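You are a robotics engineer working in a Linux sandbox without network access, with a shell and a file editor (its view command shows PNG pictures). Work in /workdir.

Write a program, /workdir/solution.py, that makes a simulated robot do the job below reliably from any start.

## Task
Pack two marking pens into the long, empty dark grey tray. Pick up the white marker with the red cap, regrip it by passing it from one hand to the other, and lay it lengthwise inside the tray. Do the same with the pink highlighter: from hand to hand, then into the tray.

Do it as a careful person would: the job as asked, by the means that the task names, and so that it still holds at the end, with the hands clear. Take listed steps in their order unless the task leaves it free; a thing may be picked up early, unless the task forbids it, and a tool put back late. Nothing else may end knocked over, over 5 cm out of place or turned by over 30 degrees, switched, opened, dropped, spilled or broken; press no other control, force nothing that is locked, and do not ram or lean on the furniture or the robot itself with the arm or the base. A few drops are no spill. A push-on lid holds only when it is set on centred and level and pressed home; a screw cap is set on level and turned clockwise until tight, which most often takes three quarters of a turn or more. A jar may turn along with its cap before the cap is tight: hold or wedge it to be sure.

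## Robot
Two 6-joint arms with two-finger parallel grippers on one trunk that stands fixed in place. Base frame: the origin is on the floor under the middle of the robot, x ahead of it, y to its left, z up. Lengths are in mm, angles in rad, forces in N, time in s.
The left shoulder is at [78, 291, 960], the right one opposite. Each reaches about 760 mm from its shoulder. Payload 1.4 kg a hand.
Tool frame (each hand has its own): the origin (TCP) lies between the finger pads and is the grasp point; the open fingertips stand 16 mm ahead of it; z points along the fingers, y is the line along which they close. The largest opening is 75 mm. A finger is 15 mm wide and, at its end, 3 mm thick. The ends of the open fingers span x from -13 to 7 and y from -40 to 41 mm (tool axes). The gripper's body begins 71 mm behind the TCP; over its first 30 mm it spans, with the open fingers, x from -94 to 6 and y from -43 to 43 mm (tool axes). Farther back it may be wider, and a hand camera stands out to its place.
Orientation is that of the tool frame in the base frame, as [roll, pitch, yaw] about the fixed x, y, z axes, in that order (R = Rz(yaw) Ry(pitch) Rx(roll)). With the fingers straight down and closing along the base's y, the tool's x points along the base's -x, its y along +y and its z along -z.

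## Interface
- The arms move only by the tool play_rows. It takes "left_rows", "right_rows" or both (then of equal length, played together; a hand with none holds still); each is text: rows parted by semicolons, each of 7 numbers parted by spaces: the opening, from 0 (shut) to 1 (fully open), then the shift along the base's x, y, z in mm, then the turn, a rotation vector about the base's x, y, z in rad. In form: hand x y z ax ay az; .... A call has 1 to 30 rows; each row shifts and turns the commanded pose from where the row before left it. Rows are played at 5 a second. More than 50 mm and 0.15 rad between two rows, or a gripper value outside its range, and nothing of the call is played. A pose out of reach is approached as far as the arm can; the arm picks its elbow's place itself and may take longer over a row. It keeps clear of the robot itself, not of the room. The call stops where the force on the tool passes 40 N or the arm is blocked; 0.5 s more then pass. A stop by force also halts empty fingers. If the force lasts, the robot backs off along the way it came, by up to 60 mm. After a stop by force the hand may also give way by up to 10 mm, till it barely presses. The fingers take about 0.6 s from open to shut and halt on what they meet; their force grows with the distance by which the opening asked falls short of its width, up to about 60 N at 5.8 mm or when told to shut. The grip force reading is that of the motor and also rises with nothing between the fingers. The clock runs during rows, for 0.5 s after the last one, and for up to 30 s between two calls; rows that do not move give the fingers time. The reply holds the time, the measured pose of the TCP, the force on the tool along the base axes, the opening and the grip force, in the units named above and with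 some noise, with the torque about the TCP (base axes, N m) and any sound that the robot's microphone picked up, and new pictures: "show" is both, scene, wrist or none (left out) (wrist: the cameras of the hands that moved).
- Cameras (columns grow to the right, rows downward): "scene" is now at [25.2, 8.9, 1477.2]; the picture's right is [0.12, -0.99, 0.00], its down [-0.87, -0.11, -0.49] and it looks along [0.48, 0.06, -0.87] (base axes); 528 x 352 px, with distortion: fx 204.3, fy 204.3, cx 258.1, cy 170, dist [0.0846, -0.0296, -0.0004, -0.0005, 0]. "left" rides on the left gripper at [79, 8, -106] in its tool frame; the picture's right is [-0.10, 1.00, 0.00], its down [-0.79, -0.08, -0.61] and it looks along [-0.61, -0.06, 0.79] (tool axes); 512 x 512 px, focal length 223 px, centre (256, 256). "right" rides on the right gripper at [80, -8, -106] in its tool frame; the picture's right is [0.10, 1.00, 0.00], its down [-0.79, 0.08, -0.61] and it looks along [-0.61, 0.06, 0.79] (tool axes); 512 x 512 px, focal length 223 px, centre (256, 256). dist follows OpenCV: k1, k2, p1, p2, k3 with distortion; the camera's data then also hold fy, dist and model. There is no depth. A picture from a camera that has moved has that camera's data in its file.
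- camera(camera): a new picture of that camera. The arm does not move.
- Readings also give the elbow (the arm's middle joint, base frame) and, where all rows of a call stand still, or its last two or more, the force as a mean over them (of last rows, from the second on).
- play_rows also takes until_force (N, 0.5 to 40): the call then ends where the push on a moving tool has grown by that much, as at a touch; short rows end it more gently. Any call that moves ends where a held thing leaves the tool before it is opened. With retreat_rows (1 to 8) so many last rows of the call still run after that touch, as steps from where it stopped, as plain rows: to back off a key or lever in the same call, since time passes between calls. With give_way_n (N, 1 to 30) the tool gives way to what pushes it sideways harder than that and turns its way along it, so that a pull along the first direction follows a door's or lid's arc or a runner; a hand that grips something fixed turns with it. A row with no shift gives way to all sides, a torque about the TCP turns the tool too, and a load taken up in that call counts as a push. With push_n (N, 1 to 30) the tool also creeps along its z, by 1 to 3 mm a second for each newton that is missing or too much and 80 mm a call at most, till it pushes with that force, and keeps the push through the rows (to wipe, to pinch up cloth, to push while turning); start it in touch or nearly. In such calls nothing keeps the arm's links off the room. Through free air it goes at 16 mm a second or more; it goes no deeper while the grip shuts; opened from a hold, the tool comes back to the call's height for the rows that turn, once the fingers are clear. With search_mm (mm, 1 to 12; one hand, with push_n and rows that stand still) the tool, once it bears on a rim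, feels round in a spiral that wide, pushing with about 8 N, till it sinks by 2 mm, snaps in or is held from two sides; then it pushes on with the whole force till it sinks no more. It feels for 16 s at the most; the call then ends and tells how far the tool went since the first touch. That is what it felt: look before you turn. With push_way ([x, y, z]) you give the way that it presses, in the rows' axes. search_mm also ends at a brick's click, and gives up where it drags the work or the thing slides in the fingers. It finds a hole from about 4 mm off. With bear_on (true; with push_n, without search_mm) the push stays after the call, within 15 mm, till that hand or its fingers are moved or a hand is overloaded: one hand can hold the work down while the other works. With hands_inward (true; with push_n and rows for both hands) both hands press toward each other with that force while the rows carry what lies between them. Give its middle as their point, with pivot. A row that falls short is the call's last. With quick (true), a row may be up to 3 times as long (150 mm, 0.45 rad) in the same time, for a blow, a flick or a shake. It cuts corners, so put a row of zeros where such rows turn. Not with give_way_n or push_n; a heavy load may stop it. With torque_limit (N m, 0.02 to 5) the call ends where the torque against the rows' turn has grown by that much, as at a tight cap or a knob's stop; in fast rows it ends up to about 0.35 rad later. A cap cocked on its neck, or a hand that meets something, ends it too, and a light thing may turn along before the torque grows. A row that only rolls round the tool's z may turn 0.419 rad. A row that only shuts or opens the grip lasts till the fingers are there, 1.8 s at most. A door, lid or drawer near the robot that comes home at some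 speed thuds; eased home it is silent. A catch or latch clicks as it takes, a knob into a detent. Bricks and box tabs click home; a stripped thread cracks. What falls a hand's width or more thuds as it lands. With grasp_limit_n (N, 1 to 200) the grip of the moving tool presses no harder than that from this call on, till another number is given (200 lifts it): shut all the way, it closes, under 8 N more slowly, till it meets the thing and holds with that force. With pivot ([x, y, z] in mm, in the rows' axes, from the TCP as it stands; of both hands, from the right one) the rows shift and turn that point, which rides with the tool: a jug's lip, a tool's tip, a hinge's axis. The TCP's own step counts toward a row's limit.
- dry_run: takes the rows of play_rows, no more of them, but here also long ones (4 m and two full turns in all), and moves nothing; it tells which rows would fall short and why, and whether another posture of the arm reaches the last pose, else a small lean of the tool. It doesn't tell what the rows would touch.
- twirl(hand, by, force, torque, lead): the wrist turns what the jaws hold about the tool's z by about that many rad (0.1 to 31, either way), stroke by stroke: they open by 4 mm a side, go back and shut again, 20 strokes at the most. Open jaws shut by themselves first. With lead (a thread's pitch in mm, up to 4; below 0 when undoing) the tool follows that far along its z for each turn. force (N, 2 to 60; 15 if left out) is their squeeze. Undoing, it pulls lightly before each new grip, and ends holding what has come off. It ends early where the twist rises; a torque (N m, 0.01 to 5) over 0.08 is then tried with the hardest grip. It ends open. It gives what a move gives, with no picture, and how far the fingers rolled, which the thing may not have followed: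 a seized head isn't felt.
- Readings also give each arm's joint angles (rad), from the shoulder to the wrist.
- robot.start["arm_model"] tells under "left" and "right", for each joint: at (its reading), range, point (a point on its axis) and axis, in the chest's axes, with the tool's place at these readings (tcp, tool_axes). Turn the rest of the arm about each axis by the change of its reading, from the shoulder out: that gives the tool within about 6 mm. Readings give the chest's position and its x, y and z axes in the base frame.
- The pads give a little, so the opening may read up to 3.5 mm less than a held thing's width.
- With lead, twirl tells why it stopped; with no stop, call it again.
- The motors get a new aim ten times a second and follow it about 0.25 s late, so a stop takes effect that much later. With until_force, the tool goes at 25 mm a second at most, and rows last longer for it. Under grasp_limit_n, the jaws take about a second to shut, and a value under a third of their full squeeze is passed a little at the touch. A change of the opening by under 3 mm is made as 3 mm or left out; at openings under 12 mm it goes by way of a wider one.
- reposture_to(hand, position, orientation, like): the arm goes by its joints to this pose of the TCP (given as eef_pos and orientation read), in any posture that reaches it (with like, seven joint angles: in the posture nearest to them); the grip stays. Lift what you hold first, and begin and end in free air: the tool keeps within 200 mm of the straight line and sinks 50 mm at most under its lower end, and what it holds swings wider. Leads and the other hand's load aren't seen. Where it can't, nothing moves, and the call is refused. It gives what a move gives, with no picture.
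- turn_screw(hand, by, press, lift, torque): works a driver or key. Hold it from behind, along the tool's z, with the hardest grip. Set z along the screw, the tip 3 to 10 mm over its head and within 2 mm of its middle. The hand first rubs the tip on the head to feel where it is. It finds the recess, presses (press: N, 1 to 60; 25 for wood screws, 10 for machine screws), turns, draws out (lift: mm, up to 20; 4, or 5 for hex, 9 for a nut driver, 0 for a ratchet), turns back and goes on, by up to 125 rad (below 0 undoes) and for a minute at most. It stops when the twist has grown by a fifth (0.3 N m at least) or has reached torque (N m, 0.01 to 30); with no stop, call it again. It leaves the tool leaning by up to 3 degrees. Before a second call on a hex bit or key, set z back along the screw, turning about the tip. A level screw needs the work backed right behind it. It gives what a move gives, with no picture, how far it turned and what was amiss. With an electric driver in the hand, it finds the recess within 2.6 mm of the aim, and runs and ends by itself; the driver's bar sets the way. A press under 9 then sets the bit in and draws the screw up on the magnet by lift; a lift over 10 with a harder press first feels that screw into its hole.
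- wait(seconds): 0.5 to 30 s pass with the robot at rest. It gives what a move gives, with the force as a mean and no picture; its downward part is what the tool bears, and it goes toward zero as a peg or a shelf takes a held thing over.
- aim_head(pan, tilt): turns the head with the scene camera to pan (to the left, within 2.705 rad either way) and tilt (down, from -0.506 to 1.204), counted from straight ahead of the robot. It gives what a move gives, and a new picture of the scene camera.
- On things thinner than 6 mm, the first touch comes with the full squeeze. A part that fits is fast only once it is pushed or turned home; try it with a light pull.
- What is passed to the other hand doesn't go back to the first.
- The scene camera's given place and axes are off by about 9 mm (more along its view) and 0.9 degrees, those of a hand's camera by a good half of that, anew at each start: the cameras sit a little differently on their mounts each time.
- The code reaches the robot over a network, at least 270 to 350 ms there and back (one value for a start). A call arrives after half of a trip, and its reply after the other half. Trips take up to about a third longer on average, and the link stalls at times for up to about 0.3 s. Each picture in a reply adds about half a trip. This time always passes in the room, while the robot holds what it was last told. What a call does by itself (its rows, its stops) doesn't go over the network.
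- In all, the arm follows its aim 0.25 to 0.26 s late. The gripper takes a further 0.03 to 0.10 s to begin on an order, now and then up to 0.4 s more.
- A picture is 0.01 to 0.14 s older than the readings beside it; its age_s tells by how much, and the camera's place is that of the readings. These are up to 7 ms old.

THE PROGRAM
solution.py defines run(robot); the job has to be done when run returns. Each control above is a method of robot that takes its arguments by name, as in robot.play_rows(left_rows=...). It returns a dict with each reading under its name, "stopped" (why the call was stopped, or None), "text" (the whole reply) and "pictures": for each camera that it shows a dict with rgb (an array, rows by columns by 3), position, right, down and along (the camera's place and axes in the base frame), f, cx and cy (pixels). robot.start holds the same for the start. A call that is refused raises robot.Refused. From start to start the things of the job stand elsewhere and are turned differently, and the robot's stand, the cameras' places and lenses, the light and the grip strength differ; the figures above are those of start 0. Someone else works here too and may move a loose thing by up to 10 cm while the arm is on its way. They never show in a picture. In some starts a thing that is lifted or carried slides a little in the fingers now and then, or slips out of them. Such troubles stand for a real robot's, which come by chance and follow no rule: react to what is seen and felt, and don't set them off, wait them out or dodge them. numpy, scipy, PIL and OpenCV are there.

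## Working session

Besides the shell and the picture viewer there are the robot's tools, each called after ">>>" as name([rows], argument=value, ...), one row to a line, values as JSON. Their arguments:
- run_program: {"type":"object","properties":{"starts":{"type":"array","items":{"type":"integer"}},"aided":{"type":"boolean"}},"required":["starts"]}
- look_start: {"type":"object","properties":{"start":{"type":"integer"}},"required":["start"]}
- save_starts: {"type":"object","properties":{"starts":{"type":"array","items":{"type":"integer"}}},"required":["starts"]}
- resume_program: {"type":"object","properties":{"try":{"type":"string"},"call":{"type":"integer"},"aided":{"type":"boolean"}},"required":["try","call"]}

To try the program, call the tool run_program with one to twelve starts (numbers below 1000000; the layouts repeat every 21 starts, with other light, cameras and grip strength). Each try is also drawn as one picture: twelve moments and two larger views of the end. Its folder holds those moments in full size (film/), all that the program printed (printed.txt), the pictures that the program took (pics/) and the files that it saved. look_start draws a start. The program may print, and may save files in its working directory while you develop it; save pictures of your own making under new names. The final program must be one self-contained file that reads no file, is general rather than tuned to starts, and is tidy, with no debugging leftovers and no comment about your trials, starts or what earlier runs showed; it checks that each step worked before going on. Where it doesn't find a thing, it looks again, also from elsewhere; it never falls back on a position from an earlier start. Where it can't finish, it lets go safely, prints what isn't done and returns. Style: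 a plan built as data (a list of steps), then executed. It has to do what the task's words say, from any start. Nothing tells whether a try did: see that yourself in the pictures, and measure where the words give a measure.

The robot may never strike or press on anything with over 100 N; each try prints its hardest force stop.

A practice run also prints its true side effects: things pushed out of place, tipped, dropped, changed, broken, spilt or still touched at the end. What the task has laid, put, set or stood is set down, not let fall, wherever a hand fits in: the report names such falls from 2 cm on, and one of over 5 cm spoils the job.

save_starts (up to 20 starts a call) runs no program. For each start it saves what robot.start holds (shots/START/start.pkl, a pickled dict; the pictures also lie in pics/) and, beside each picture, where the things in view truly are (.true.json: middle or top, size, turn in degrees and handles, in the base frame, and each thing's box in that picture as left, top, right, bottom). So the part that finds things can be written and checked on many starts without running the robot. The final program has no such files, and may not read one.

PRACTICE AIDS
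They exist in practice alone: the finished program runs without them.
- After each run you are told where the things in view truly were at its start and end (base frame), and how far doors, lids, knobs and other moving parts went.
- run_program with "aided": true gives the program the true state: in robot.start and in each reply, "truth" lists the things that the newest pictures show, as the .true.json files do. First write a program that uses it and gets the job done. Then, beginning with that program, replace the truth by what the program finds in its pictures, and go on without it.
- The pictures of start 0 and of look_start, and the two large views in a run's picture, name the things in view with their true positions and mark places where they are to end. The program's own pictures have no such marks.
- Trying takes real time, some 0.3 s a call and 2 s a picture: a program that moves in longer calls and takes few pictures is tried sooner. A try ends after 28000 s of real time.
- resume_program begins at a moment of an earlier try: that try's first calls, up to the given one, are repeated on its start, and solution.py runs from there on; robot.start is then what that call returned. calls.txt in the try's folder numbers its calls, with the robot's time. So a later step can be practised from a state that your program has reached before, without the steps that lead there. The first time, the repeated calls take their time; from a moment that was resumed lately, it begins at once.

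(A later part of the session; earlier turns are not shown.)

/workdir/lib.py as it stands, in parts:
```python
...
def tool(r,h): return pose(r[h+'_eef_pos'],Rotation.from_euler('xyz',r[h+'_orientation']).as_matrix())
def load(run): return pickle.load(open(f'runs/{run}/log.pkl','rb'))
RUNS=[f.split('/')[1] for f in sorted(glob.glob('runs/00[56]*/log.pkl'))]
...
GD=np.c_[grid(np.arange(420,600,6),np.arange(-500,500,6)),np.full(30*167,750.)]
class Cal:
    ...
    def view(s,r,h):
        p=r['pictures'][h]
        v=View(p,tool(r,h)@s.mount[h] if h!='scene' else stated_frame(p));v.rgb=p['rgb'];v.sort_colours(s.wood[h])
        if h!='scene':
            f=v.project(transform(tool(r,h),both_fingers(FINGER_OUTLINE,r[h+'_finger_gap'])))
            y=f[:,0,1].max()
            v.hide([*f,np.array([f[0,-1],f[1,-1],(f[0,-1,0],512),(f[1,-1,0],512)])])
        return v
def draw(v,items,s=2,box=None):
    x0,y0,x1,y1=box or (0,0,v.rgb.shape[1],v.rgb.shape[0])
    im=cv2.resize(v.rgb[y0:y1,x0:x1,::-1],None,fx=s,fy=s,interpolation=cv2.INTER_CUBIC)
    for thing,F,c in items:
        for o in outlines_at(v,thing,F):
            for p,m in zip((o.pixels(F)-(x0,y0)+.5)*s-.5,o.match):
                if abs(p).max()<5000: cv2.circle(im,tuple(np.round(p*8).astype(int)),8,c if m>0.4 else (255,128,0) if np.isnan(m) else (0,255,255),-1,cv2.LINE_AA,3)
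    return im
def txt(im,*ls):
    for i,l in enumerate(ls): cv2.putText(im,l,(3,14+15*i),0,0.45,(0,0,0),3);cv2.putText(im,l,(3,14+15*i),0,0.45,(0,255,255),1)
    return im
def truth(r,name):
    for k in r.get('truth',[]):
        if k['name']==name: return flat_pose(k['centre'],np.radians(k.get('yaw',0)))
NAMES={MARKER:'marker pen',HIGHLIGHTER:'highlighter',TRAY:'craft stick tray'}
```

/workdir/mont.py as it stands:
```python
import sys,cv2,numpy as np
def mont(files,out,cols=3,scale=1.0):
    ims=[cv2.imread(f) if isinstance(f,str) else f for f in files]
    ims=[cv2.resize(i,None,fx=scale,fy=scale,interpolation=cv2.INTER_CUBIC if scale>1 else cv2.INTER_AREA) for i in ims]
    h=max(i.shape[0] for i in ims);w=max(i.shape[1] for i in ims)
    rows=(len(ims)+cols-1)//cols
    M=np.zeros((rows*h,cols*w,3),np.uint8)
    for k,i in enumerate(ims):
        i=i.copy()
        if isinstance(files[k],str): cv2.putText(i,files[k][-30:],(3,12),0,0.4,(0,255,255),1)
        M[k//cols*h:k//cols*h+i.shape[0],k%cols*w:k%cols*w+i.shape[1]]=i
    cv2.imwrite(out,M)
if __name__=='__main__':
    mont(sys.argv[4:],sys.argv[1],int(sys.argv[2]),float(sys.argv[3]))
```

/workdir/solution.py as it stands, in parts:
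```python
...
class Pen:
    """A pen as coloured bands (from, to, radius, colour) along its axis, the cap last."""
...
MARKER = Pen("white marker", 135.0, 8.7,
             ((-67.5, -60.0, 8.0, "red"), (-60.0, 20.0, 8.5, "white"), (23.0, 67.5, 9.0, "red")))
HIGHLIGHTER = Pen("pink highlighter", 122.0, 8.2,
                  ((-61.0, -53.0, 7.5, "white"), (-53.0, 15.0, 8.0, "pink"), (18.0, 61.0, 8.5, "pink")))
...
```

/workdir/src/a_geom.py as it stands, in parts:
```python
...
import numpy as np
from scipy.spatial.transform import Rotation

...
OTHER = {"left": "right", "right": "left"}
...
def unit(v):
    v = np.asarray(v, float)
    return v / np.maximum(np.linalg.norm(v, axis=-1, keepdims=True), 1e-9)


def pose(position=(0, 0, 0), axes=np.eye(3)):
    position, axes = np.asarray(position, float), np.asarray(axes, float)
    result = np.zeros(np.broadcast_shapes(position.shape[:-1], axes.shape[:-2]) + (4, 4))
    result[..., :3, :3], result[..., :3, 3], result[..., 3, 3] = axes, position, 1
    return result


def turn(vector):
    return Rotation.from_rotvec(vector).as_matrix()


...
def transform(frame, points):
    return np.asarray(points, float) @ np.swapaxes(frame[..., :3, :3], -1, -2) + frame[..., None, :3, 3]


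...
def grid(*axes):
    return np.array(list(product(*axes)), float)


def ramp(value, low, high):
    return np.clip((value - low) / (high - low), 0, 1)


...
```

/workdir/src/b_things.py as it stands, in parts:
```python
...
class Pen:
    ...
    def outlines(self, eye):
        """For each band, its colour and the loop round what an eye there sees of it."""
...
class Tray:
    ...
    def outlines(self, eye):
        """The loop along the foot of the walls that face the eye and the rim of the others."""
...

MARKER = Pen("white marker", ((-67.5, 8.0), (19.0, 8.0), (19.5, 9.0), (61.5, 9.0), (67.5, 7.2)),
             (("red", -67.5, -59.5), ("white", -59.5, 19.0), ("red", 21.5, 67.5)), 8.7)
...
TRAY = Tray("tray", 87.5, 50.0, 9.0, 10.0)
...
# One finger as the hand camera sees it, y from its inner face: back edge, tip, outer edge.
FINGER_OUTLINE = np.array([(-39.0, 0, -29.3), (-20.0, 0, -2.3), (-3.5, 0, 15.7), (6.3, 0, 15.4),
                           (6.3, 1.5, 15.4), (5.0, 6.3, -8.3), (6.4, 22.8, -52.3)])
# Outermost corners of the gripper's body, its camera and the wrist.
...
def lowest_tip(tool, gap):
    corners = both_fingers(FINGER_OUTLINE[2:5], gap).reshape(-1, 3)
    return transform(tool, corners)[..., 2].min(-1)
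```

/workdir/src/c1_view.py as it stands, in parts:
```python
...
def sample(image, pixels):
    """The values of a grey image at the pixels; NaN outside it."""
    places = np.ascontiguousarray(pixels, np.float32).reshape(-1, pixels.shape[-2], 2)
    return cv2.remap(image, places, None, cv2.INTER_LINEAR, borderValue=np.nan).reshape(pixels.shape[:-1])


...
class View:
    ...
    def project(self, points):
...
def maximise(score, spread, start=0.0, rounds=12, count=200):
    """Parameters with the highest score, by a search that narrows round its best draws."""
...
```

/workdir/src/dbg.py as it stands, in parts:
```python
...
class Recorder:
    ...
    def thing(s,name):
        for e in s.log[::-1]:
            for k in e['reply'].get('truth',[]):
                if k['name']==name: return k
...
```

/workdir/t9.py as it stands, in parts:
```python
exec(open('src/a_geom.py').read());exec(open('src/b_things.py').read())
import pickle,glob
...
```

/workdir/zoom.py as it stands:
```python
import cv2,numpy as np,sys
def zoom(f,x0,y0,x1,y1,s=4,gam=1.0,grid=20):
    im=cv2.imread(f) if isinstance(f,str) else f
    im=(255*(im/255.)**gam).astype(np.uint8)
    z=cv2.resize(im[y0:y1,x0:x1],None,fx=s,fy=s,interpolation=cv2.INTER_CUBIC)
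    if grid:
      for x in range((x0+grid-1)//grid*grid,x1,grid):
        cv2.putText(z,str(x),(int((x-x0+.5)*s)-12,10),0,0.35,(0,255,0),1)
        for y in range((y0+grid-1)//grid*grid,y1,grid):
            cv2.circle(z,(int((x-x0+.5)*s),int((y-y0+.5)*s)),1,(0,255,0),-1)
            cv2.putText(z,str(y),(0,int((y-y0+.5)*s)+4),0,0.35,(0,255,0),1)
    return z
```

View /workdir/v/a.png

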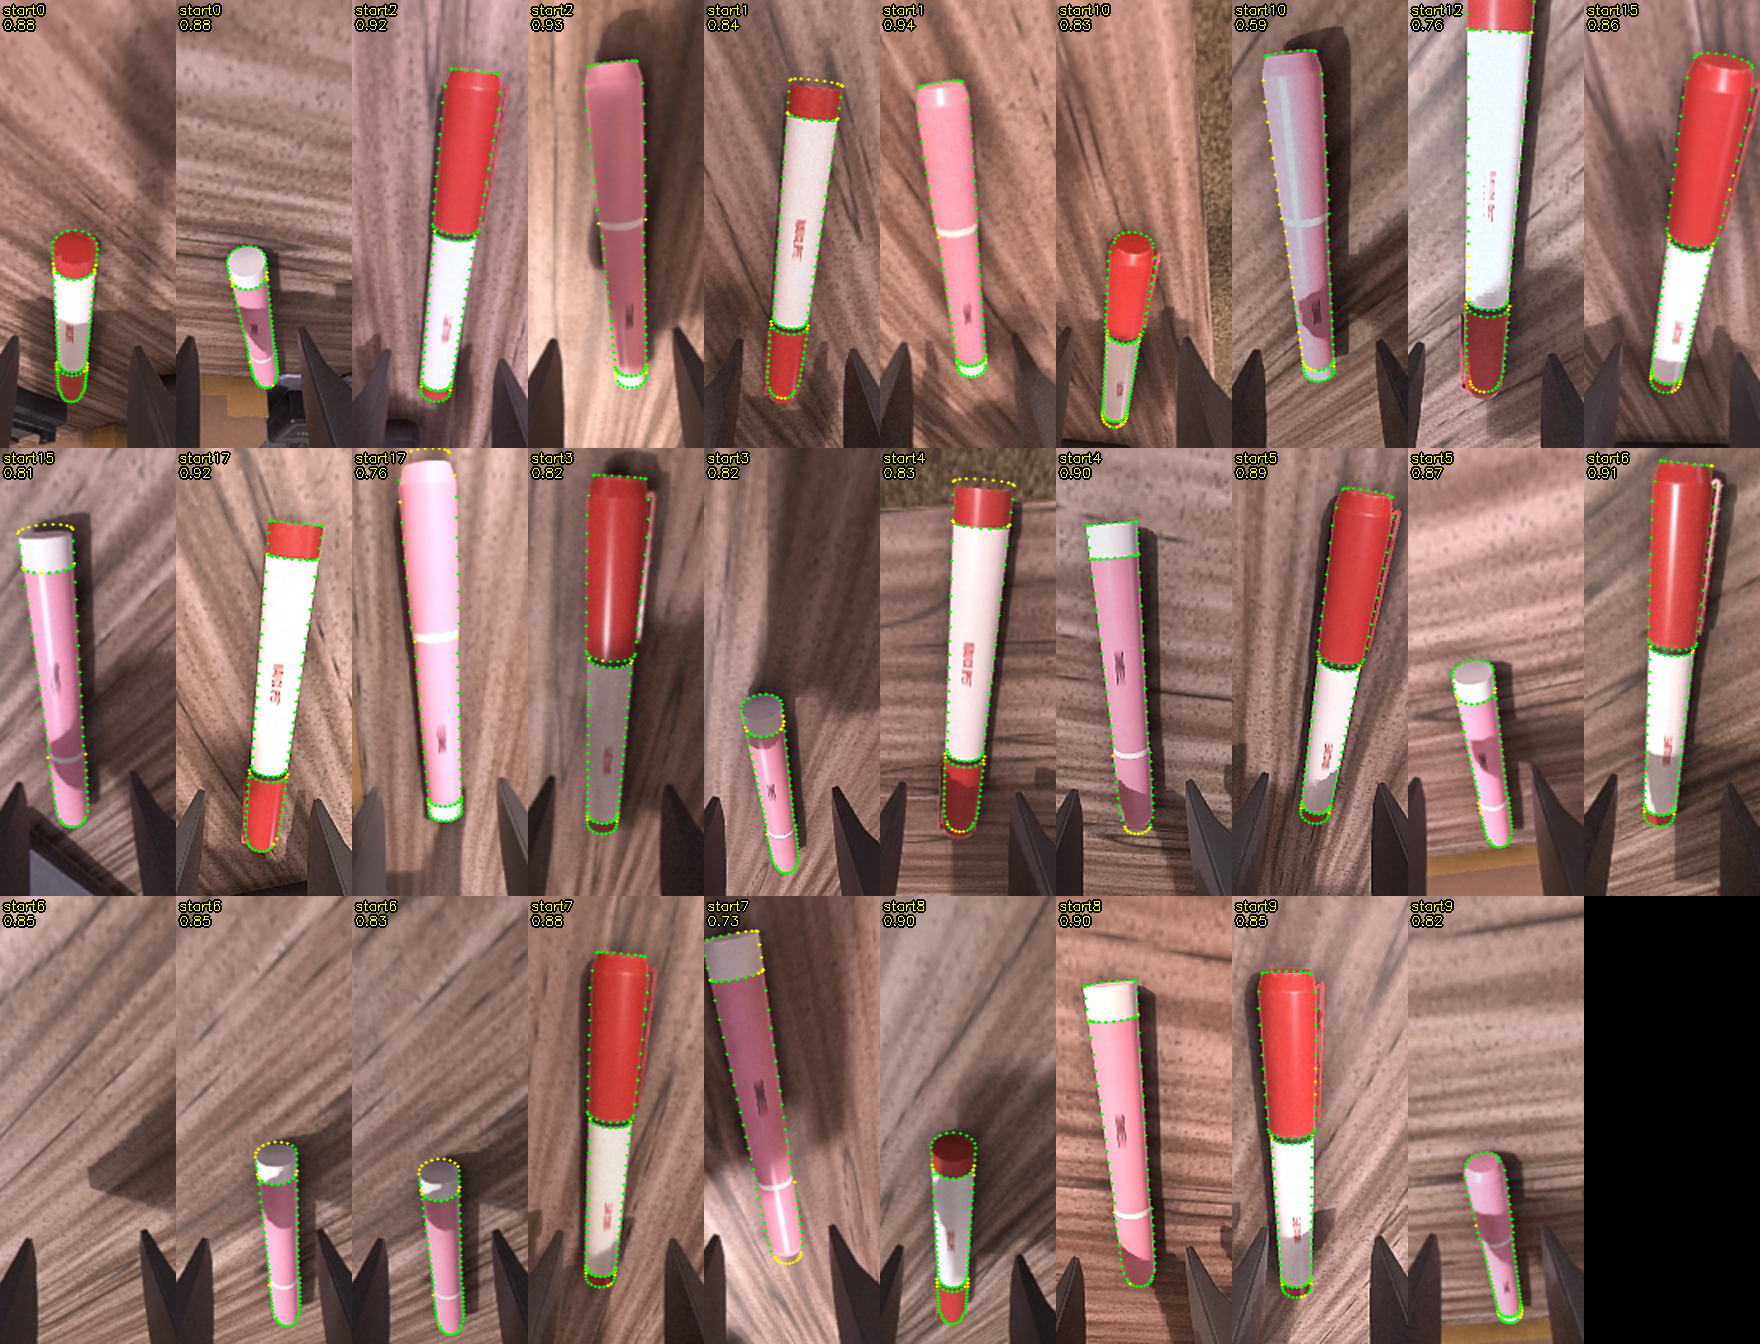

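```bash
cd /workdir && sed -i 's/^from scipy.spatial.transform import Rotation/from scipy.optimize import least_squares\nfrom scipy.spatial.transform import Rotation/' src/a_geom.py && cat > src/c2_fit.py <<'EOF'

# ---------------------------------------------------------------- finding things in a picture

class Outline:
    """The edges of a thing's coloured bands, as a view would show them at about this pose."""

    def __init__(self, view, thing, frame):
        colours, loops = zip(*thing.outlines((np.linalg.inv(frame) @ view.frame)[:3, 3]))
        ends = np.cumsum([len(loop) for loop in loops])
        self.view, self.points = view, np.vstack(loops)
        self.parts = [(view.colours[c], slice(end - len(loop), end)) for c, loop, end in zip(colours, loops, ends)]
        across = []
        for pixels in np.split(self.pixels(frame), ends[:-1]):
            normal = (np.roll(pixels, -1, 0) - np.roll(pixels, 1, 0))[:, ::-1] * (0.5, -0.5)
            across.extend(normal * np.sign((normal * pixels).sum()))
        self.outward, self.lengths = unit(across), np.linalg.norm(across, axis=1)

    def pixels(self, frames):
        return self.view.project(transform(frames, self.points))

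    def match(self, pixels, width):
        """For each point, how far its band's colour lies inside and not outside; NaN if hidden."""
        pairs = np.array([pixels - width * self.outward, pixels + width * self.outward])
        inside, outside = np.concatenate([sample(image, pairs[..., part, :]) for image, part in self.parts], -1)
        return inside - outside

    def nearest_edges(self, frame, reach):
        """The pixels of the sharpest fitting edge across each point, and a weight for each."""
        offsets = np.linspace(-reach, reach, 33)
        pixels = self.pixels(frame) + offsets[:, None, None] * self.outward
        steps = [sample(c, pixels - 0.8 * self.outward) - sample(c, pixels + 0.8 * self.outward)
                 for c in self.view.channels]
        strength = np.nan_to_num(np.linalg.norm(steps, axis=0) * ramp(self.match(pixels, 2.0), 0.1, 0.5))
        best = (strength * (1 - 0.4 * (offsets[:, None] / reach) ** 2)).argmax(0), np.arange(len(self.points))
        return pixels[best], ramp(strength[best], 2, 14) * self.lengths


@dataclass(frozen=True)
class Sighting:
    """A thing's pose, how well its outline fits there, and how much of that is in view."""
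    frame: np.ndarray
    quality: float
    seen: float


def fit(view, thing, guess, spread):
    """The pose near the guess that suits the picture; spread: its doubt in the thing's axes."""
    spread, change = np.asarray(spread, float), np.zeros(6)

    def frames(changes):
        return guess @ pose((changes * spread)[..., :3], turn((changes * spread)[..., 3:]))

    def score(changes):
        pixels = outline.pixels(frames(changes))
        matched = np.nan_to_num(outline.match(pixels, width) + outline.match(pixels, width / 3))
        return matched @ outline.lengths / 2 - 3.0 * (changes ** 2).sum(1)

    def misfit(change):
        off = ((outline.pixels(frames(change)) - edges) * outline.outward).sum(1)
        return np.append(np.sign(off) * np.sqrt(0.3 * weights * np.log1p(off ** 2)), change)

    for width, reach in ((5.0, 1.2), (3.0, 0.4)):
        outline = Outline(view, thing, frames(change))
        change = maximise(score, reach * (spread > 0), change, rounds=8)
    for reach in (5.0, 4.0, 2.5):
        outline = Outline(view, thing, frames(change))
        edges, weights = outline.nearest_edges(frames(change), reach)
        change = least_squares(misfit, change, method="lm", max_nfev=150).x
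    match = outline.match(outline.pixels(frames(change)), 2.5)
    seen = np.isfinite(match) @ outline.lengths
    quality = np.nan_to_num(match) @ outline.lengths / max(seen, 40)
    return Sighting(frames(change), quality, np.isfinite(match).mean())
EOF
python3 - <<'EOF'
s=open('/workdir/lib.py').read()
s=s.replace("""        for o in outlines_at(v,thing,F):
            for p,m in zip((o.pixels(F)-(x0,y0)+.5)*s-.5,o.match):""","""        for o in [Outline(v,thing,F)]:
            for p,m in zip((o.pixels(F)-(x0,y0)+.5)*s-.5,o.match(o.pixels(F),2.5)):""")
open('/workdir/lib.py','w').write(s)
EOF
cat > u6.py <<'EOF'
from lib import *
res=pickle.load(open('fits.pkl','rb'))
data={MARKER.name:[],HIGHLIGHTER.name:[]}
for run in RUNS:
    L=load(run);C=Cal(L)
    for rn,i,h,n,F in res:
        if rn==run and L[i]['tag']!='pick100':
            v=C.view(L[i]['reply'],h);v.tones=None;v.colours={k:v.colours[k] for k in('red','white','pink')};data[n].append([v,F])
def mk(p): return Pen('m',((-67.5,p[0]),(p[4],p[0]),(p[4]+.01,p[1]),(p[5],p[1]),(p[5]+.01,p[2]),(62,p[2]),(67.5,p[3])),(("red",-67.5,p[4]),("white",p[4]+.01,p[5]),("red",p[6],67.5)),8.7)
def hl(p): return Pen('h',((-61,p[0]),(p[4],p[0]),(p[4]+.01,p[1]),(17,p[1]),(17.01,p[2]),(55.5,p[2]),(61,p[3])),(("white",-61,p[4]),("pink",p[4]+.01,61)),8.2)
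np.set_printoptions(precision=2)
for n,make,p in [(MARKER.name,mk,np.array([8,8,9,7.2,-59.5,19,21.5])),(HIGHLIGHTER.name,hl,np.array([7.7,7.7,8.5,6.8,-53]))]:
    for it in range(7):
        H=np.eye(len(p))*3;g=np.zeros(len(p));rr=[]
        for d in data[n]:
            v,F=d
            for k in range(3):
                o=Outline(v,make(p),F);E,w=o.nearest_edges(F,5 if it<2 else 2.5)
                off=lambda o_,F_:((o_.pixels(F_)-E)*o.outward).sum(1)
                r0=off(o,F);w=w/(1+r0**2)
                mv=lambda c:F@pose(c[:3],turn([0,c[3]/60,c[4]/60]))
                J=np.array([(off(o,mv(c*.01))-r0)/.01 for c in np.eye(5)]).T
                A=J.T@(J*w[:,None])+np.eye(5)*.1;c=-np.linalg.solve(A,J.T@(w*r0))
                if k==2:
                    try: K=np.array([(off(Outline(v,make(p+c_*1e-4),F),F)-r0)/1e-4 for c_ in np.eye(len(p))]).T
                    except ValueError: continue
                    K=K-J@np.linalg.solve(A,J.T@(K*w[:,None]));H+=K.T@(K*w[:,None]);g+=K.T@(w*(r0+J@c));rr.append(np.sqrt((w*r0**2).sum()/w.sum()))
                F=d[1]=mv(c)
        p=p-np.linalg.solve(H,g);print(n,p,np.mean(rr).round(3),np.mean([d[1][2,3] for d in data[n]]).round(1))
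EOF
python3 u6.py
```

```text
white marker [  8.43   8.49   9.12   7.22 -59.34  18.86  21.21] 0.574 757.8
white marker [  8.53   8.57   9.16   7.21 -59.36  18.8   21.12] 0.415 756.2
white marker [  8.56   8.58   9.17   7.21 -59.34  18.76  21.08] 0.357 755.9
white marker [  8.57   8.59   9.17   7.21 -59.34  18.74  21.06] 0.355 755.8
white marker [  8.57   8.59   9.18   7.21 -59.34  18.73  21.05] 0.355 755.7
white marker [  8.57   8.59   9.18   7.22 -59.33  18.73  21.05] 0.356 755.7
white marker [  8.57   8.59   9.18   7.21 -59.33  18.72  21.04] 0.355 755.7
pink highlighter [  8.04   8.03   8.57   6.82 -52.92] 0.415 757.7
pink highlighter [  8.14   8.1    8.57   6.8  -52.85] 0.337 755.5
pink highlighter [  8.17   8.12   8.57   6.83 -52.84] 0.299 755.0
pink highlighter [  8.17   8.12   8.57   6.84 -52.84] 0.3 754.9
pink highlighter [  8.18   8.12   8.56   6.84 -52.83] 0.301 754.9
pink highlighter [  8.18   8.12   8.57   6.85 -52.84] 0.301 754.8
pink highlighter [  8.18   8.12   8.56   6.84 -52.84] 0.299 754.8
```

```bash
cd /workdir && python3 - <<'EOF'
s=open('src/b_things.py').read()
a=s.index('MARKER = ');b=s.index('TRAY = ')
s=s[:a]+'''MARKER = Pen("white marker", ((-67.5, 8.55), (18.7, 8.55), (19.0, 9.15), (62.0, 9.15), (67.5, 7.2)),
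             (("red", -67.5, -59.3), ("white", -59.3, 18.7), ("red", 21.0, 67.5)), 8.8)
HIGHLIGHTER = Pen("pink highlighter", ((-61.0, 8.1), (17.0, 8.1), (17.5, 8.55), (55.5, 8.55), (61.0, 6.8)),
                  (("white", -61.0, -52.8), ("pink", -52.8, 61.0)), 8.3)
'''+s[b:]
open('src/b_things.py','w').write(s)
EOF
cat > u7.py <<'EOF'
from lib import *
exec(open('src/e_plan.py').read())
res=pickle.load(open('fits.pkl','rb'));ims=[]
def rel(T,F):
    Q=np.linalg.inv(T)@F;ax=Q[:3,0]*np.sign(Q[0,0]);s=(1.5-Q[0,3])/ax[0];p=Q[:3,3]+s*ax
    return 's%4.0f y%5.1f z%5.1f p%4.0f w%3.0f'%(s,p[1],p[2],np.degrees(np.arctan2(ax[2],ax[0])),np.degrees(np.arcsin(ax[1])))
for run in RUNS:
    L=load(run);C=Cal(L)
    for i,e in enumerate(L):
        r=e['reply'];tag=e['tag']
        if tag=='touch':
            g=list(r['pictures'])[0];t=OTHER[g];pen=MARKER if g=='right' else HIGHLIGHTER
            F=[x[4] for x in res if x[:2]==(run,i)][0];F=fit(C.view(r,g),pen,F,(5,5,5,0,.05,.05)).frame
            Q=np.linalg.inv(tool(r,g))@F;Q[1,3]=0;o=f'{run[4:]:8}{pen.name[:1]} bottom-tip %.1f'%(F[2,3]-pen.half_width-lowest_tip(tool(r,g),r[g+'_finger_gap']))
        if tag in('lift','ho70'):
            s=fit(C.view(r,g),pen,tool(r,g)@Q,(8,5,8,0,.15,.05));Q=np.linalg.inv(tool(r,g))@s.frame;F=s.frame
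            o+=f' |{tag} {rel(tool(r,g),F)} q{s.quality:.2f}'
        if tag in('ho70','ho30','ho0'):
            if tag=='ho70': print(o);o='     '
            v=C.view(r,t);s=fit(v,pen,F,(12,12,12,0,.07,.07) if tag=='ho70' else (6,6,6,0,.04,.04))
            o+=f' |{tag} {np.round((s.frame-F)[:3,3]).astype(int)} q{s.quality:.2f}';F=s.frame
            if tag=='ho0': o+=' '+rel(tool(r,t),F);Q=np.linalg.inv(tool(r,t))@F;Q[1,3]=0
            if tag==sys.argv[1]:
                c=v.project(F[:3,3]).astype(int);ims.append(txt(draw(v,[(pen,F,(0,255,0))],2,(c[0]-50,max(c[1]-110,0),c[0]+50,max(c[1]-110,0)+190)),run[4:],'%.2f'%s.quality))
        if tag in('hoback','put100'):
            s=fit(C.view(r,t),pen,tool(r,t)@Q,(6,6,6,0,.08,.08));Q=np.linalg.inv(tool(r,t))@s.frame
            o+=f' |{tag} {rel(tool(r,t),s.frame)} q{s.quality:.2f}'
            if tag=='put100': print(o)
mont(ims,'v/a.png',9,1)
EOF
python3 u7.py ho70
```

```text
start0  w bottom-tip -3.7 |lift s  34 y  0.1 z 11.8 p -27 w  1 q0.76 |ho70 s  35 y  0.2 z 12.6 p -27 w  1 q0.75
      |ho70 [-9  0  3] q0.54 |ho30 [2 3 2] q0.45 |ho0 [1 1 1] q0.44 s -18 y  0.6 z -1.8 p -33 w -4 |hoback s -17 y -0.7 z -2.2 p -34 w -1 q0.48 |put100 s -17 y -0.6 z -2.6 p -33 w -1 q0.76
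start0  p bottom-tip -4.0 |lift s  35 y -0.1 z 11.5 p -28 w  1 q0.87 |ho70 s  35 y -0.2 z 11.5 p -28 w  1 q0.85
      |ho70 [  5  -2 -10] q0.80 |ho30 [2 1 6] q0.74 |ho0 [1 1 1] q0.73 s -14 y -7.1 z  4.7 p -23 w -3 |hoback s -13 y -0.0 z  3.4 p -23 w -1 q0.85 |put100 s -13 y  0.2 z  2.6 p -22 w -0 q0.60
start2  w bottom-tip -3.7 |lift s -27 y  0.7 z  9.4 p  -3 w  1 q0.89 |ho70 s -27 y  0.6 z  9.4 p  -3 w  1 q0.69
      |ho70 [-4 -5  5] q0.60 |ho30 [0 2 1] q0.56 |ho0 [ 0  0 -1] q0.44 s  29 y  1.3 z  4.4 p -18 w  4 |hoback s  27 y -3.3 z  1.9 p -19 w  6 q0.52 |put100 s  27 y -0.4 z  1.4 p -19 w  1 q0.68
start2  p bottom-tip -2.2 |lift s -25 y -0.3 z 10.8 p  -3 w -1 q0.96 |ho70 s -25 y -0.4 z 11.4 p  -1 w -1 q0.78
      |ho70 [-8  1  5] q0.59 |ho30 [ 5  3 -2] q0.57 |ho0 [ 3 -2  0] q0.37 s  39 y -0.7 z  0.5 p -30 w  1 |hoback s  39 y  0.7 z  1.4 p -31 w -0 q0.45 |put100 s  38 y  0.3 z -0.1 p -30 w  1 q0.52
start1  w bottom-tip -6.1 |lift s -20 y  1.7 z 12.3 p  -2 w  1 q0.94 |ho70 s -20 y  1.6 z 11.3 p  -2 w  0 q0.53
      |ho70 [10 -8 -3] q0.59 |ho30 [0 2 0] q0.48 |ho0 [-1  3  1] q0.31 s  53 y -0.7 z -4.0 p -23 w -5 |hoback s  54 y -0.8 z -3.0 p -23 w -1 q0.46 |put100 s  55 y -1.1 z -2.6 p -23 w -1 q0.65
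start1  p bottom-tip -2.7 |lift s -26 y -0.0 z 11.4 p  -6 w -0 q0.95 |ho70 s -26 y -0.3 z 10.6 p  -8 w  0 q0.92
      |ho70 [-8 17 15] q0.81 |ho30 [ 6 -1  5] q0.92 |ho0 [ 2  7 -3] q0.87 s  22 y 15.3 z 24.9 p  -8 w -6 |hoback s  22 y -2.5 z 24.9 p  -8 w -6 q0.00 |put100 s  22 y -2.5 z 24.9 p  -8 w -6 q0.00
start10 w bottom-tip -1.1 |lift s  33 y -1.1 z  8.2 p -17 w  1 q0.80 |ho70 s  36 y -1.1 z 12.5 p -10 w  1 q0.69
      |ho70 [ 1  0 -1] q0.67 |ho30 [3 0 3] q0.63 |ho0 [ 1 -1  0] q0.58 s -18 y  2.6 z  7.8 p  -5 w -2 |hoback s -19 y -0.2 z  7.4 p  -5 w -0 q0.78 |put100 s -19 y  0.2 z  6.9 p  -5 w -1 q0.82
start10 p bottom-tip -1.9 |lift s -24 y  0.1 z 11.1 p  -7 w  0 q0.58 |ho70 s -24 y  0.1 z 10.3 p  -8 w  0 q0.89
      |ho70 [ 4 16 -3] q0.79 |ho30 [-3 -3  3] q0.62 |ho0 [-1 -1  2] q0.72 s  30 y  4.0 z 20.9 p  -8 w  2 |hoback s  26 y  0.3 z 14.2 p -12 w  2 q0.84 |put100 s  24 y -0.3 z 10.4 p -13 w  1 q0.82
start12 w bottom-tip -3.7 |lift s -30 y  1.8 z 78.0 p  -2 w -3 q0.88 |ho70 s -18 y  1.7 z 69.3 p  -2 w -2 q0.07
start15 w bottom-tip -1.6 |lift s -23 y -0.1 z 11.3 p -15 w -1 q0.85 |ho70 s -22 y  0.3 z 12.9 p -14 w -1 q0.68
      |ho70 [ -8 -13  15] q0.55 |ho30 [ 0  1 -1] q0.45 |ho0 [-1  2 -1] q0.34 s  32 y-11.9 z  6.3 p -29 w  3 |hoback s  32 y -3.0 z  4.8 p -29 w  7 q0.53 |put100 s  30 y -0.5 z  3.1 p -31 w  2 q0.64
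start15 p bottom-tip -4.4 |lift s -22 y -0.7 z 12.7 p  -6 w -1 q0.90 |ho70 s -23 y -0.5 z 10.7 p  -8 w -1 q0.82
      |ho70 [4 3 1] q0.73 |ho30 [1 0 4] q0.69 |ho0 [0 1 0] q0.65 s  44 y  3.0 z  2.1 p -28 w  0 |hoback s  44 y -0.1 z  1.4 p -28 w -0 q0.93 |put100 s  46 y  0.6 z  1.2 p -30 w  0 q0.71
start17 w bottom-tip -3.9 |lift s -23 y  1.0 z  9.7 p  -2 w -1 q0.96 |ho70 s -23 y  1.0 z  9.8 p  -3 w -1 q0.56
      |ho70 [ 6  3 -4] q0.49 |ho30 [ 0 -2  3] q0.43 |ho0 [ 2 -3  1] q0.30 s  46 y  4.7 z  5.7 p -27 w  1 |hoback s  46 y  0.0 z  6.0 p -28 w  0 q0.43 |put100 s  47 y -0.1 z  6.5 p -29 w  0 q0.61
start17 p bottom-tip -4.2 |lift s -32 y  0.4 z 12.8 p   5 w  1 q0.84 |ho70 s -30 y  0.2 z 12.8 p   0 w  1 q0.90
      |ho70 [-9 12 17] q0.43 |ho30 [ 6  4 -2] q0.62 |ho0 [2 0 0] q0.54 s  26 y  9.6 z 11.9 p -14 w -3 |hoback s  20 y  0.0 z  3.1 p -17 w -1 q0.72 |put100 s  20 y -0.2 z  2.6 p -17 w -1 q0.75
start3  w bottom-tip -2.5 |lift s -25 y -0.3 z 10.0 p  -8 w -1 q0.78 |ho70 s -25 y -0.2 z 10.1 p  -7 w -1 q0.69
      |ho70 [  8   0 -10] q0.61 |ho30 [2 1 2] q0.50 |ho0 [ 0 -1  1] q0.28 s  45 y  3.0 z  9.2 p -21 w -6 |hoback s  45 y -0.2 z  7.5 p -21 w -1 q0.47 |put100 s  45 y -0.3 z  7.3 p -21 w -1 q0.62
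start3  p bottom-tip -4.6 |lift s  35 y -0.4 z 11.4 p -15 w -1 q0.69 |ho70 s  35 y -0.5 z 10.7 p -15 w  1 q0.73
      |ho70 [-12   3  12] q0.82 |ho30 [-1 -4  3] q0.73 |ho0 [  5  13 -10] q0.76 s -36 y 13.2 z 22.3 p  -8 w -7 |hoback s -38 y  0.2 z  4.6 p  -4 w -1 q0.87 |put100 s -38 y -0.5 z  3.8 p  -5 w -1 q0.82
start4  w bottom-tip -3.3 |lift s -27 y  1.3 z 10.4 p  -5 w -1 q0.90 |ho70 s -27 y  1.7 z 10.9 p  -5 w -1 q0.51
      |ho70 [  2 -11   6] q0.69 |ho30 [-2  3  4] q0.63 |ho0 [-2  0  1] q0.49 s  30 y -8.8 z  6.4 p -16 w  2 |hoback s  30 y -0.4 z  5.6 p -17 w  1 q0.79 |put100 s  30 y -0.4 z  5.6 p -17 w  1 q0.70
start4  p bottom-tip -3.4 |lift s -26 y -0.2 z 10.6 p  -2 w -0 q0.96 |ho70 s -26 y -0.2 z  9.7 p  -2 w  0 q0.85
      |ho70 [-1  8 10] q0.86 |ho30 [ 1 -2  3] q0.79 |ho0 [-1  4 -2] q0.80 s  33 y  7.7 z  5.5 p -25 w -4 |hoback s  33 y -0.0 z  2.1 p -19 w -1 q0.95 |put100 s  34 y -0.2 z  3.1 p -20 w  0 q0.55
start5  w bottom-tip -2.0 |lift s -24 y  0.3 z 11.1 p  -9 w -0 q0.84 |ho70 s -24 y  0.3 z 11.2 p  -9 w -0 q0.67
      |ho70 [ 5 -5 -9] q0.65 |ho30 [0 1 6] q0.55 |ho0 [1 1 0] q0.50 s  42 y  4.6 z  9.7 p -16 w -3 |hoback s  41 y -0.3 z  8.3 p -16 w -1 q0.67 |put100 s  41 y -0.5 z  8.1 p -17 w -0 q0.87
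start5  p bottom-tip -3.3 |lift s  32 y -0.1 z 10.6 p -17 w -0 q0.84 |ho70 s  33 y -0.1 z 10.5 p -17 w -0 q0.62
      |ho70 [-7  7 12] q0.84 |ho30 [ 4 -1  4] q0.79 |ho0 [-1 -1  0] q0.67 s -31 y 10.4 z  1.8 p  -8 w -2 |hoback s -32 y  0.5 z  1.7 p  -7 w  0 q0.83 |put100 s -32 y  0.4 z  0.9 p  -7 w  0 q0.91
start6  w bottom-tip -2.3 |lift s -23 y -0.2 z 10.3 p  -5 w -1 q0.91 |ho70 s -23 y -0.3 z 10.0 p  -6 w -1 q0.76
      |ho70 [ -5 -11   9] q0.58 |ho30 [-3  2 -1] q0.55 |ho0 [-1  0  0] q0.46 s  25 y -3.0 z 12.8 p -16 w  2 |hoback s  25 y  0.2 z 12.2 p -15 w  1 q0.65 |put100 s  25 y -0.1 z 12.1 p -15 w  2 q0.79
start6  p bottom-tip -1.7 |lift s  35 y -0.0 z 11.4 p -13 w -0 q0.69 |ho70 s  34 y  0.0 z 11.2 p -13 w  0 q0.65
      |ho70 [ 4  9 -3] q0.85 |ho30 [ 0 -1  2] q0.77 |ho0 [0 0 0] q0.69 s -21 y -0.8 z 14.2 p -10 w -1 |hoback s -23 y  0.1 z 14.0 p -10 w -1 q0.79 |put100 s -23 y  0.4 z 10.9 p -11 w -1 q0.66
start7  w bottom-tip -3.2 |lift s -23 y  0.5 z 23.0 p  32 w -1 q0.94 |ho70 s -24 y  0.5 z 19.8 p  -2 w -1 q0.65
      |ho70 [ 6 -5 -7] q0.66 |ho30 [-2 -1  1] q0.65 |ho0 [-1  1  2] q0.46 s  44 y  9.0 z  1.8 p -25 w -5 |hoback s  44 y -0.2 z  0.6 p -27 w -1 q0.46 |put100 s  46 y -0.2 z  1.7 p -28 w  0 q0.70
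start7  p bottom-tip -4.7 |lift s -31 y -0.2 z 18.9 p -10 w -1 q0.76 |ho70 s -31 y -0.4 z 18.4 p -10 w -1 q0.84
      |ho70 [-7 13  9] q0.90 |ho30 [-5 -2  0] q0.91 |ho0 [ 0  0 -1] q0.84 s  21 y  4.8 z  5.3 p -13 w -7 |hoback s  19 y -0.1 z  4.8 p -12 w -0 q0.85 |put100 s  19 y -0.3 z  3.3 p -11 w -0 q0.73
start8  w bottom-tip -5.1 |lift s  32 y  0.2 z 13.2 p -17 w -0 q0.86 |ho70 s  31 y  0.2 z 12.7 p -17 w -0 q0.78
      |ho70 [-8 -8 14] q0.68 |ho30 [-1  4  1] q0.61 |ho0 [ 0  1 -1] q0.49 s -35 y-11.3 z -2.4 p  -5 w  2 |hoback s -36 y -0.8 z -2.5 p  -5 w -0 q0.60 |put100 s -36 y -0.4 z -3.3 p  -5 w -0 q0.78
start8  p bottom-tip -3.0 |lift s -24 y -0.5 z 11.5 p  -4 w  0 q0.79 |ho70 s -24 y -0.4 z 10.0 p  -4 w  0 q0.84
      |ho70 [  3  -1 -14] q0.86 |ho30 [4 0 4] q0.85 |ho0 [ 2  4 -2] q0.85 s  42 y-13.7 z  8.1 p -23 w -1 |hoback s  40 y  0.1 z  4.7 p -19 w  0 q0.90 |put100 s  41 y  0.1 z  6.0 p -19 w  1 q0.85
start9  w bottom-tip -2.8 |lift s -17 y -0.1 z  9.0 p  -7 w -0 q0.88 |ho70 s -16 y  0.2 z 10.1 p  -6 w -0 q0.73
      |ho70 [  5 -10   3] q0.55 |ho30 [ 0 -1  3] q0.44 |ho0 [ 4 -9 -2] q0.40 s  46 y-12.5 z 20.0 p -18 w-10 |hoback s  47 y -0.1 z 19.0 p -19 w -3 q0.59 |put100 s  47 y -0.1 z 19.2 p -19 w -2 q0.71
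start9  p bottom-tip -0.9 |lift s  33 y  0.2 z  9.4 p -16 w -0 q0.68 |ho70 s  31 y -0.2 z  5.4 p -18 w  0 q0.69
```

View /workdir/v/a.png

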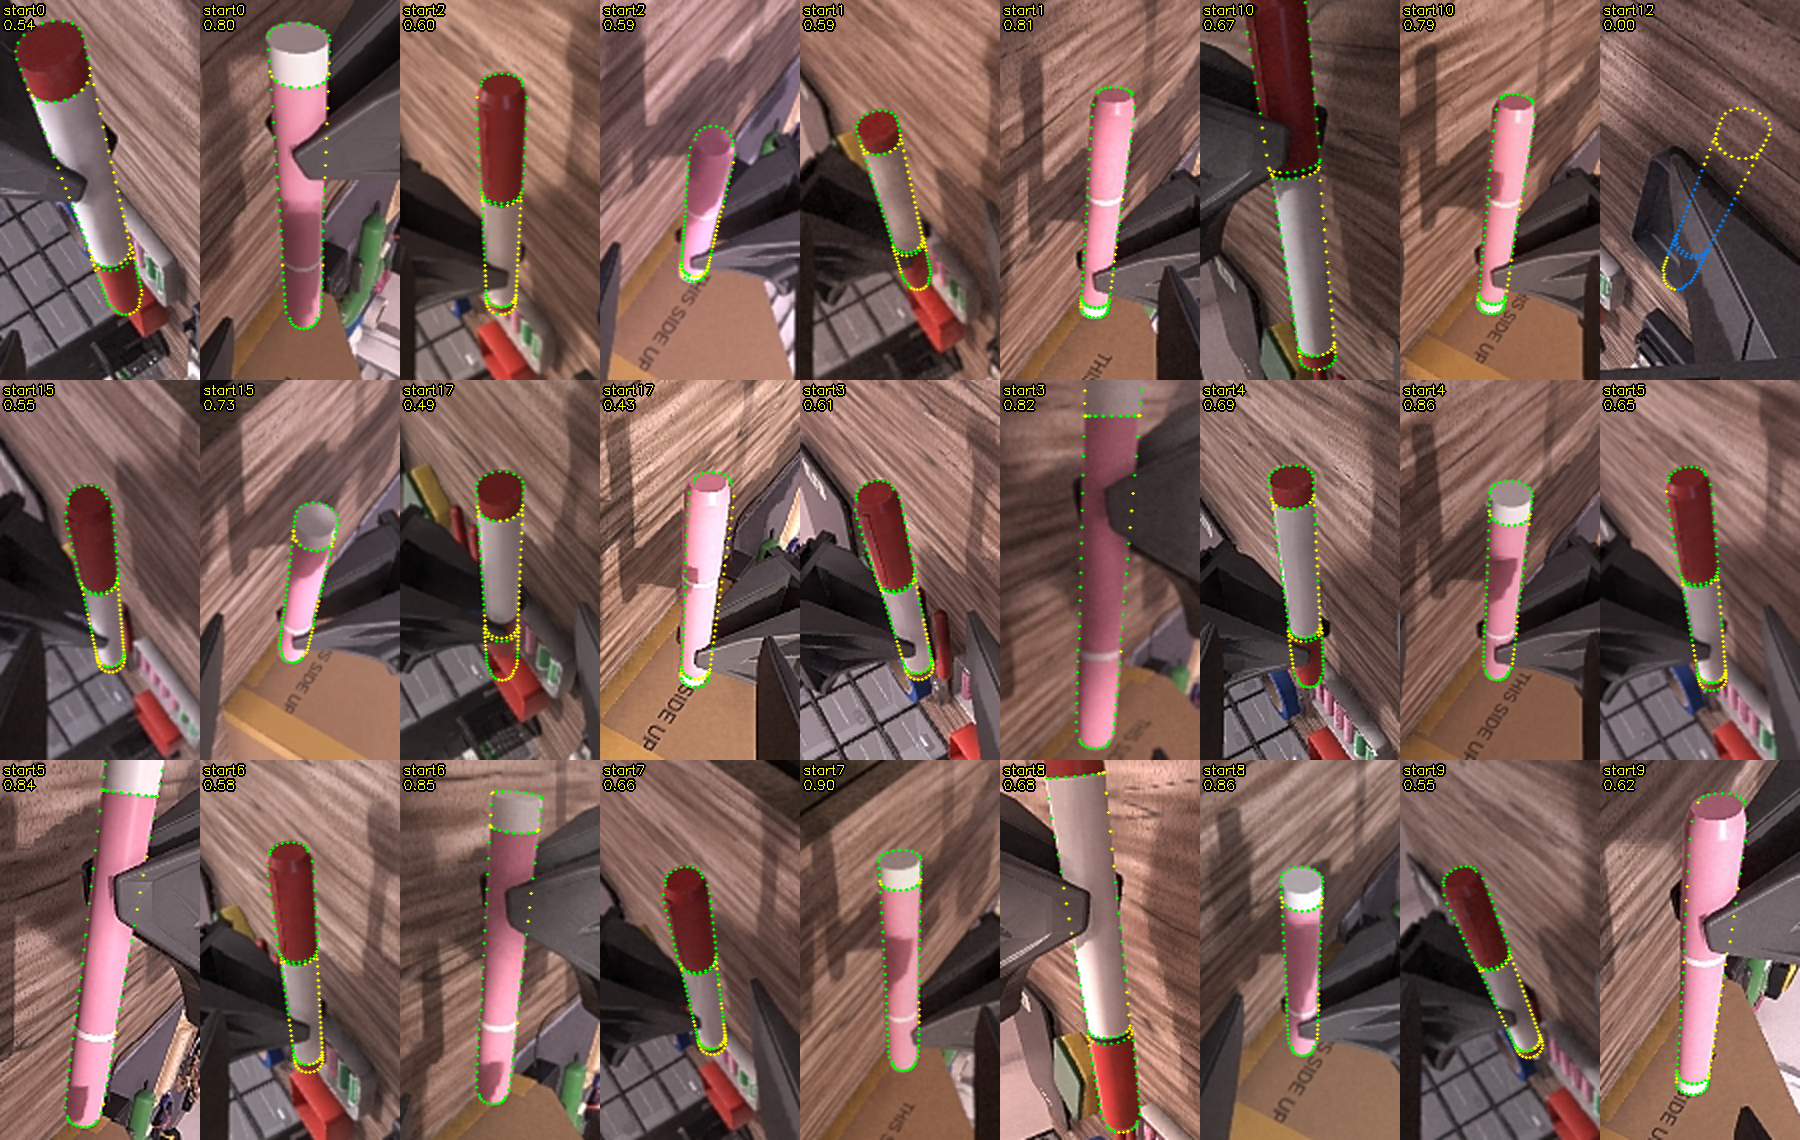

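```bash
cd /workdir && python3 - <<'EOF'
s=open('src/b_things.py').read()
s=s.replace('''[(-39.0, 0, -29.3), (-20.0, 0, -2.3), (-3.5, 0, 15.7), (6.3, 0, 15.4),
                           (6.3, 1.5, 15.4), (5.0, 6.3, -8.3), (6.4, 22.8, -52.3)]''','''[(-40.2, 1.1, -30.6), (-20.6, 1.1, -2.8), (-3.6, 1.1, 15.7), (6.4, 1.1, 15.4),
                           (6.4, 2.6, 15.4), (5.1, 7.6, -9.0), (6.5, 24.6, -54.3)]''')
open('src/b_things.py','w').write(s)
s=open('u7.py').read()
s=s.replace("for run in RUNS:","ALL=[]\n_fit=fit\ndef fit(v,pen,*a):\n    s=_fit(v,pen,*a)\n    if s.quality>.3:\n        for c,lo,hi in pen.bands:\n            eye=(np.linalg.inv(s.frame)@v.frame)[:3,3];x,an=grid(np.arange(lo+3,hi-3,3.),[-.9,-.5,.5,.9]).T;an=an+np.arctan2(eye[2],eye[1])\n            uv=v.project(transform(s.frame,np.c_[x,8.3*np.cos(an),8.3*np.sin(an)]));ok=np.isfinite(sample(v.colours['red'],uv))\n            ALL.append((c,tag,np.array([sample(t,uv) for t in v.tones]).T[ok],v.rgb[tuple(np.round(uv[ok]).astype(int).T[::-1])],v.wood))\n    return s\nfor run in RUNS:")
s+="pickle.dump(ALL,open('cols.pkl','wb'))\n"
open('u7.py','w').write(s)
s=open('lib.py').read()
s=s.replace("v.rgb=p['rgb'];","v.rgb=p['rgb'];v.wood=s.wood[h];")
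open('lib.py','w').write(s)
EOF
python3 u7.py ho70 | grep bottom | cut -c1-70 | head -30
cat > u8.py <<'EOF'
from lib import *
ALL=pickle.load(open('cols.pkl','rb'))
A=np.full((800,1000,3),0,np.uint8);B=np.zeros((800,700,3),np.uint8)
def plot(X,c):
    for a,b,l in X[np.isfinite(X).all(1)]:
        cv2.circle(A,(int(300+a*600),int(500-b*1000)),0,c,-1);cv2.circle(B,(int(300+a*600),int(250-l*200)),0,c,-1)
for run in RUNS:
    L=load(run);C=Cal(L)
    for e in L:
        r=e['reply']
        for h in r.get('pictures',{}):
            T=truth(r,NAMES[TRAY]);v=C.view(r,h)
            if e['tag'] in('pick100','survey','putup'):
                G=GD[(abs(GD[:,1])<400)][::37];uv=v.project(G);uv=uv[np.isfinite(sample(v.colours['red'],uv))]
                if len(uv): plot(np.array([sample(t,uv) for t in v.tones]).T-v.wood,(40,140,200))
            if T is not None and e['tag'] in('put100','survey','pick100'):
                uv=v.project(transform(T,grid(np.arange(-60,61,12),np.arange(-24,25,12),[0])));uv=uv[np.isfinite(sample(v.colours['red'],uv))]
                if len(uv): plot(np.array([sample(t,uv) for t in v.tones]).T-v.wood,(255,160,0))
for c,tag,X,rgb,w in ALL: plot(X-w,dict(red=(0,0,255),pink=(220,120,255),white=(255,255,255))[c])
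for im in A,B:
    for a in np.arange(-.4,1.2,.1): cv2.line(im,(int(300+a*600),0),(int(300+a*600),800),(0,90,0));cv2.putText(im,'%.1f'%a,(int(290+a*600),790),0,.4,(0,255,0))
for b in np.arange(-.3,.5,.1): cv2.line(A,(0,int(500-b*1000)),(1000,int(500-b*1000)),(0,90,0));cv2.putText(A,'%.1f'%b,(0,int(500-b*1000)),0,.4,(0,255,0))
for l in np.arange(-2.5,1.5,.5): cv2.line(B,(0,int(250-l*200)),(1000,int(250-l*200)),(0,90,0));cv2.putText(B,'%.1f'%l,(0,int(250-l*200)),0,.4,(0,255,0))
cv2.imwrite('v/a.png',np.hstack([A,B]))
EOF
python3 u8.py
```

```text
start0  w bottom-tip -1.6 |lift s  32 y  0.0 z  9.6 p -27 w  1 q0.76 |
start0  p bottom-tip -1.7 |lift s  33 y  0.4 z  8.7 p -28 w  1 q0.87 |
start2  w bottom-tip -0.3 |lift s -29 y  0.3 z  6.0 p  -3 w  1 q0.88 |
start2  p bottom-tip 1.1 |lift s -27 y -0.2 z  7.3 p  -3 w -1 q0.94 |h
start1  w bottom-tip -2.6 |lift s -22 y  1.3 z  8.6 p  -2 w  1 q0.94 |
start1  p bottom-tip 0.8 |lift s -29 y  0.3 z  8.0 p  -6 w -0 q0.94 |h
start10 w bottom-tip 1.7 |lift s  31 y -1.2 z  5.8 p -16 w  1 q0.76 |h
start10 p bottom-tip 1.2 |lift s -27 y  0.3 z  8.1 p  -7 w  0 q0.59 |h
start12 w bottom-tip -0.7 |lift s -32 y  1.7 z 74.5 p  -1 w -3 q0.88 |
start15 w bottom-tip 1.2 |lift s -26 y -0.5 z  8.6 p -15 w -1 q0.84 |h
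start15 p bottom-tip -1.1 |lift s -25 y -0.4 z  9.2 p  -6 w -1 q0.90 |
start17 w bottom-tip -0.6 |lift s -25 y  0.9 z  6.2 p  -2 w -1 q0.95 |
start17 p bottom-tip -0.8 |lift s -34 y  0.6 z  9.2 p   5 w  1 q0.84 |
start3  w bottom-tip 0.9 |lift s -27 y -0.5 z  6.6 p  -8 w -1 q0.77 |h
start3  p bottom-tip -1.8 |lift s  33 y -0.0 z  8.6 p -15 w -0 q0.69 |
start4  w bottom-tip 0.1 |lift s -30 y  1.1 z  6.9 p  -5 w -1 q0.90 |h
start4  p bottom-tip 0.2 |lift s -28 y  0.1 z  6.9 p  -2 w -0 q0.96 |h
start5  w bottom-tip 1.1 |lift s -26 y -0.1 z  8.1 p  -9 w -0 q0.83 |h
start5  p bottom-tip -0.4 |lift s  30 y  0.2 z  7.5 p -17 w -0 q0.85 |
start6  w bottom-tip 1.3 |lift s -25 y -0.5 z  6.8 p  -5 w -1 q0.91 |h
start6  p bottom-tip 1.2 |lift s  32 y  0.2 z  8.2 p -13 w -0 q0.70 |h
start7  w bottom-tip 0.3 |lift s -26 y  0.2 z 17.9 p  32 w -1 q0.93 |h
start7  p bottom-tip -1.2 |lift s -33 y  0.2 z 15.9 p -10 w -1 q0.76 |
start8  w bottom-tip -2.4 |lift s  29 y  0.0 z 10.5 p -17 w -0 q0.86 |
start8  p bottom-tip 0.2 |lift s -27 y -0.3 z  8.1 p  -4 w  1 q0.79 |h
start9  w bottom-tip 0.7 |lift s -19 y -0.4 z  5.6 p  -7 w -0 q0.86 |h
start9  p bottom-tip 1.7 |lift s  31 y  0.4 z  6.3 p -16 w -0 q0.69 |h
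```

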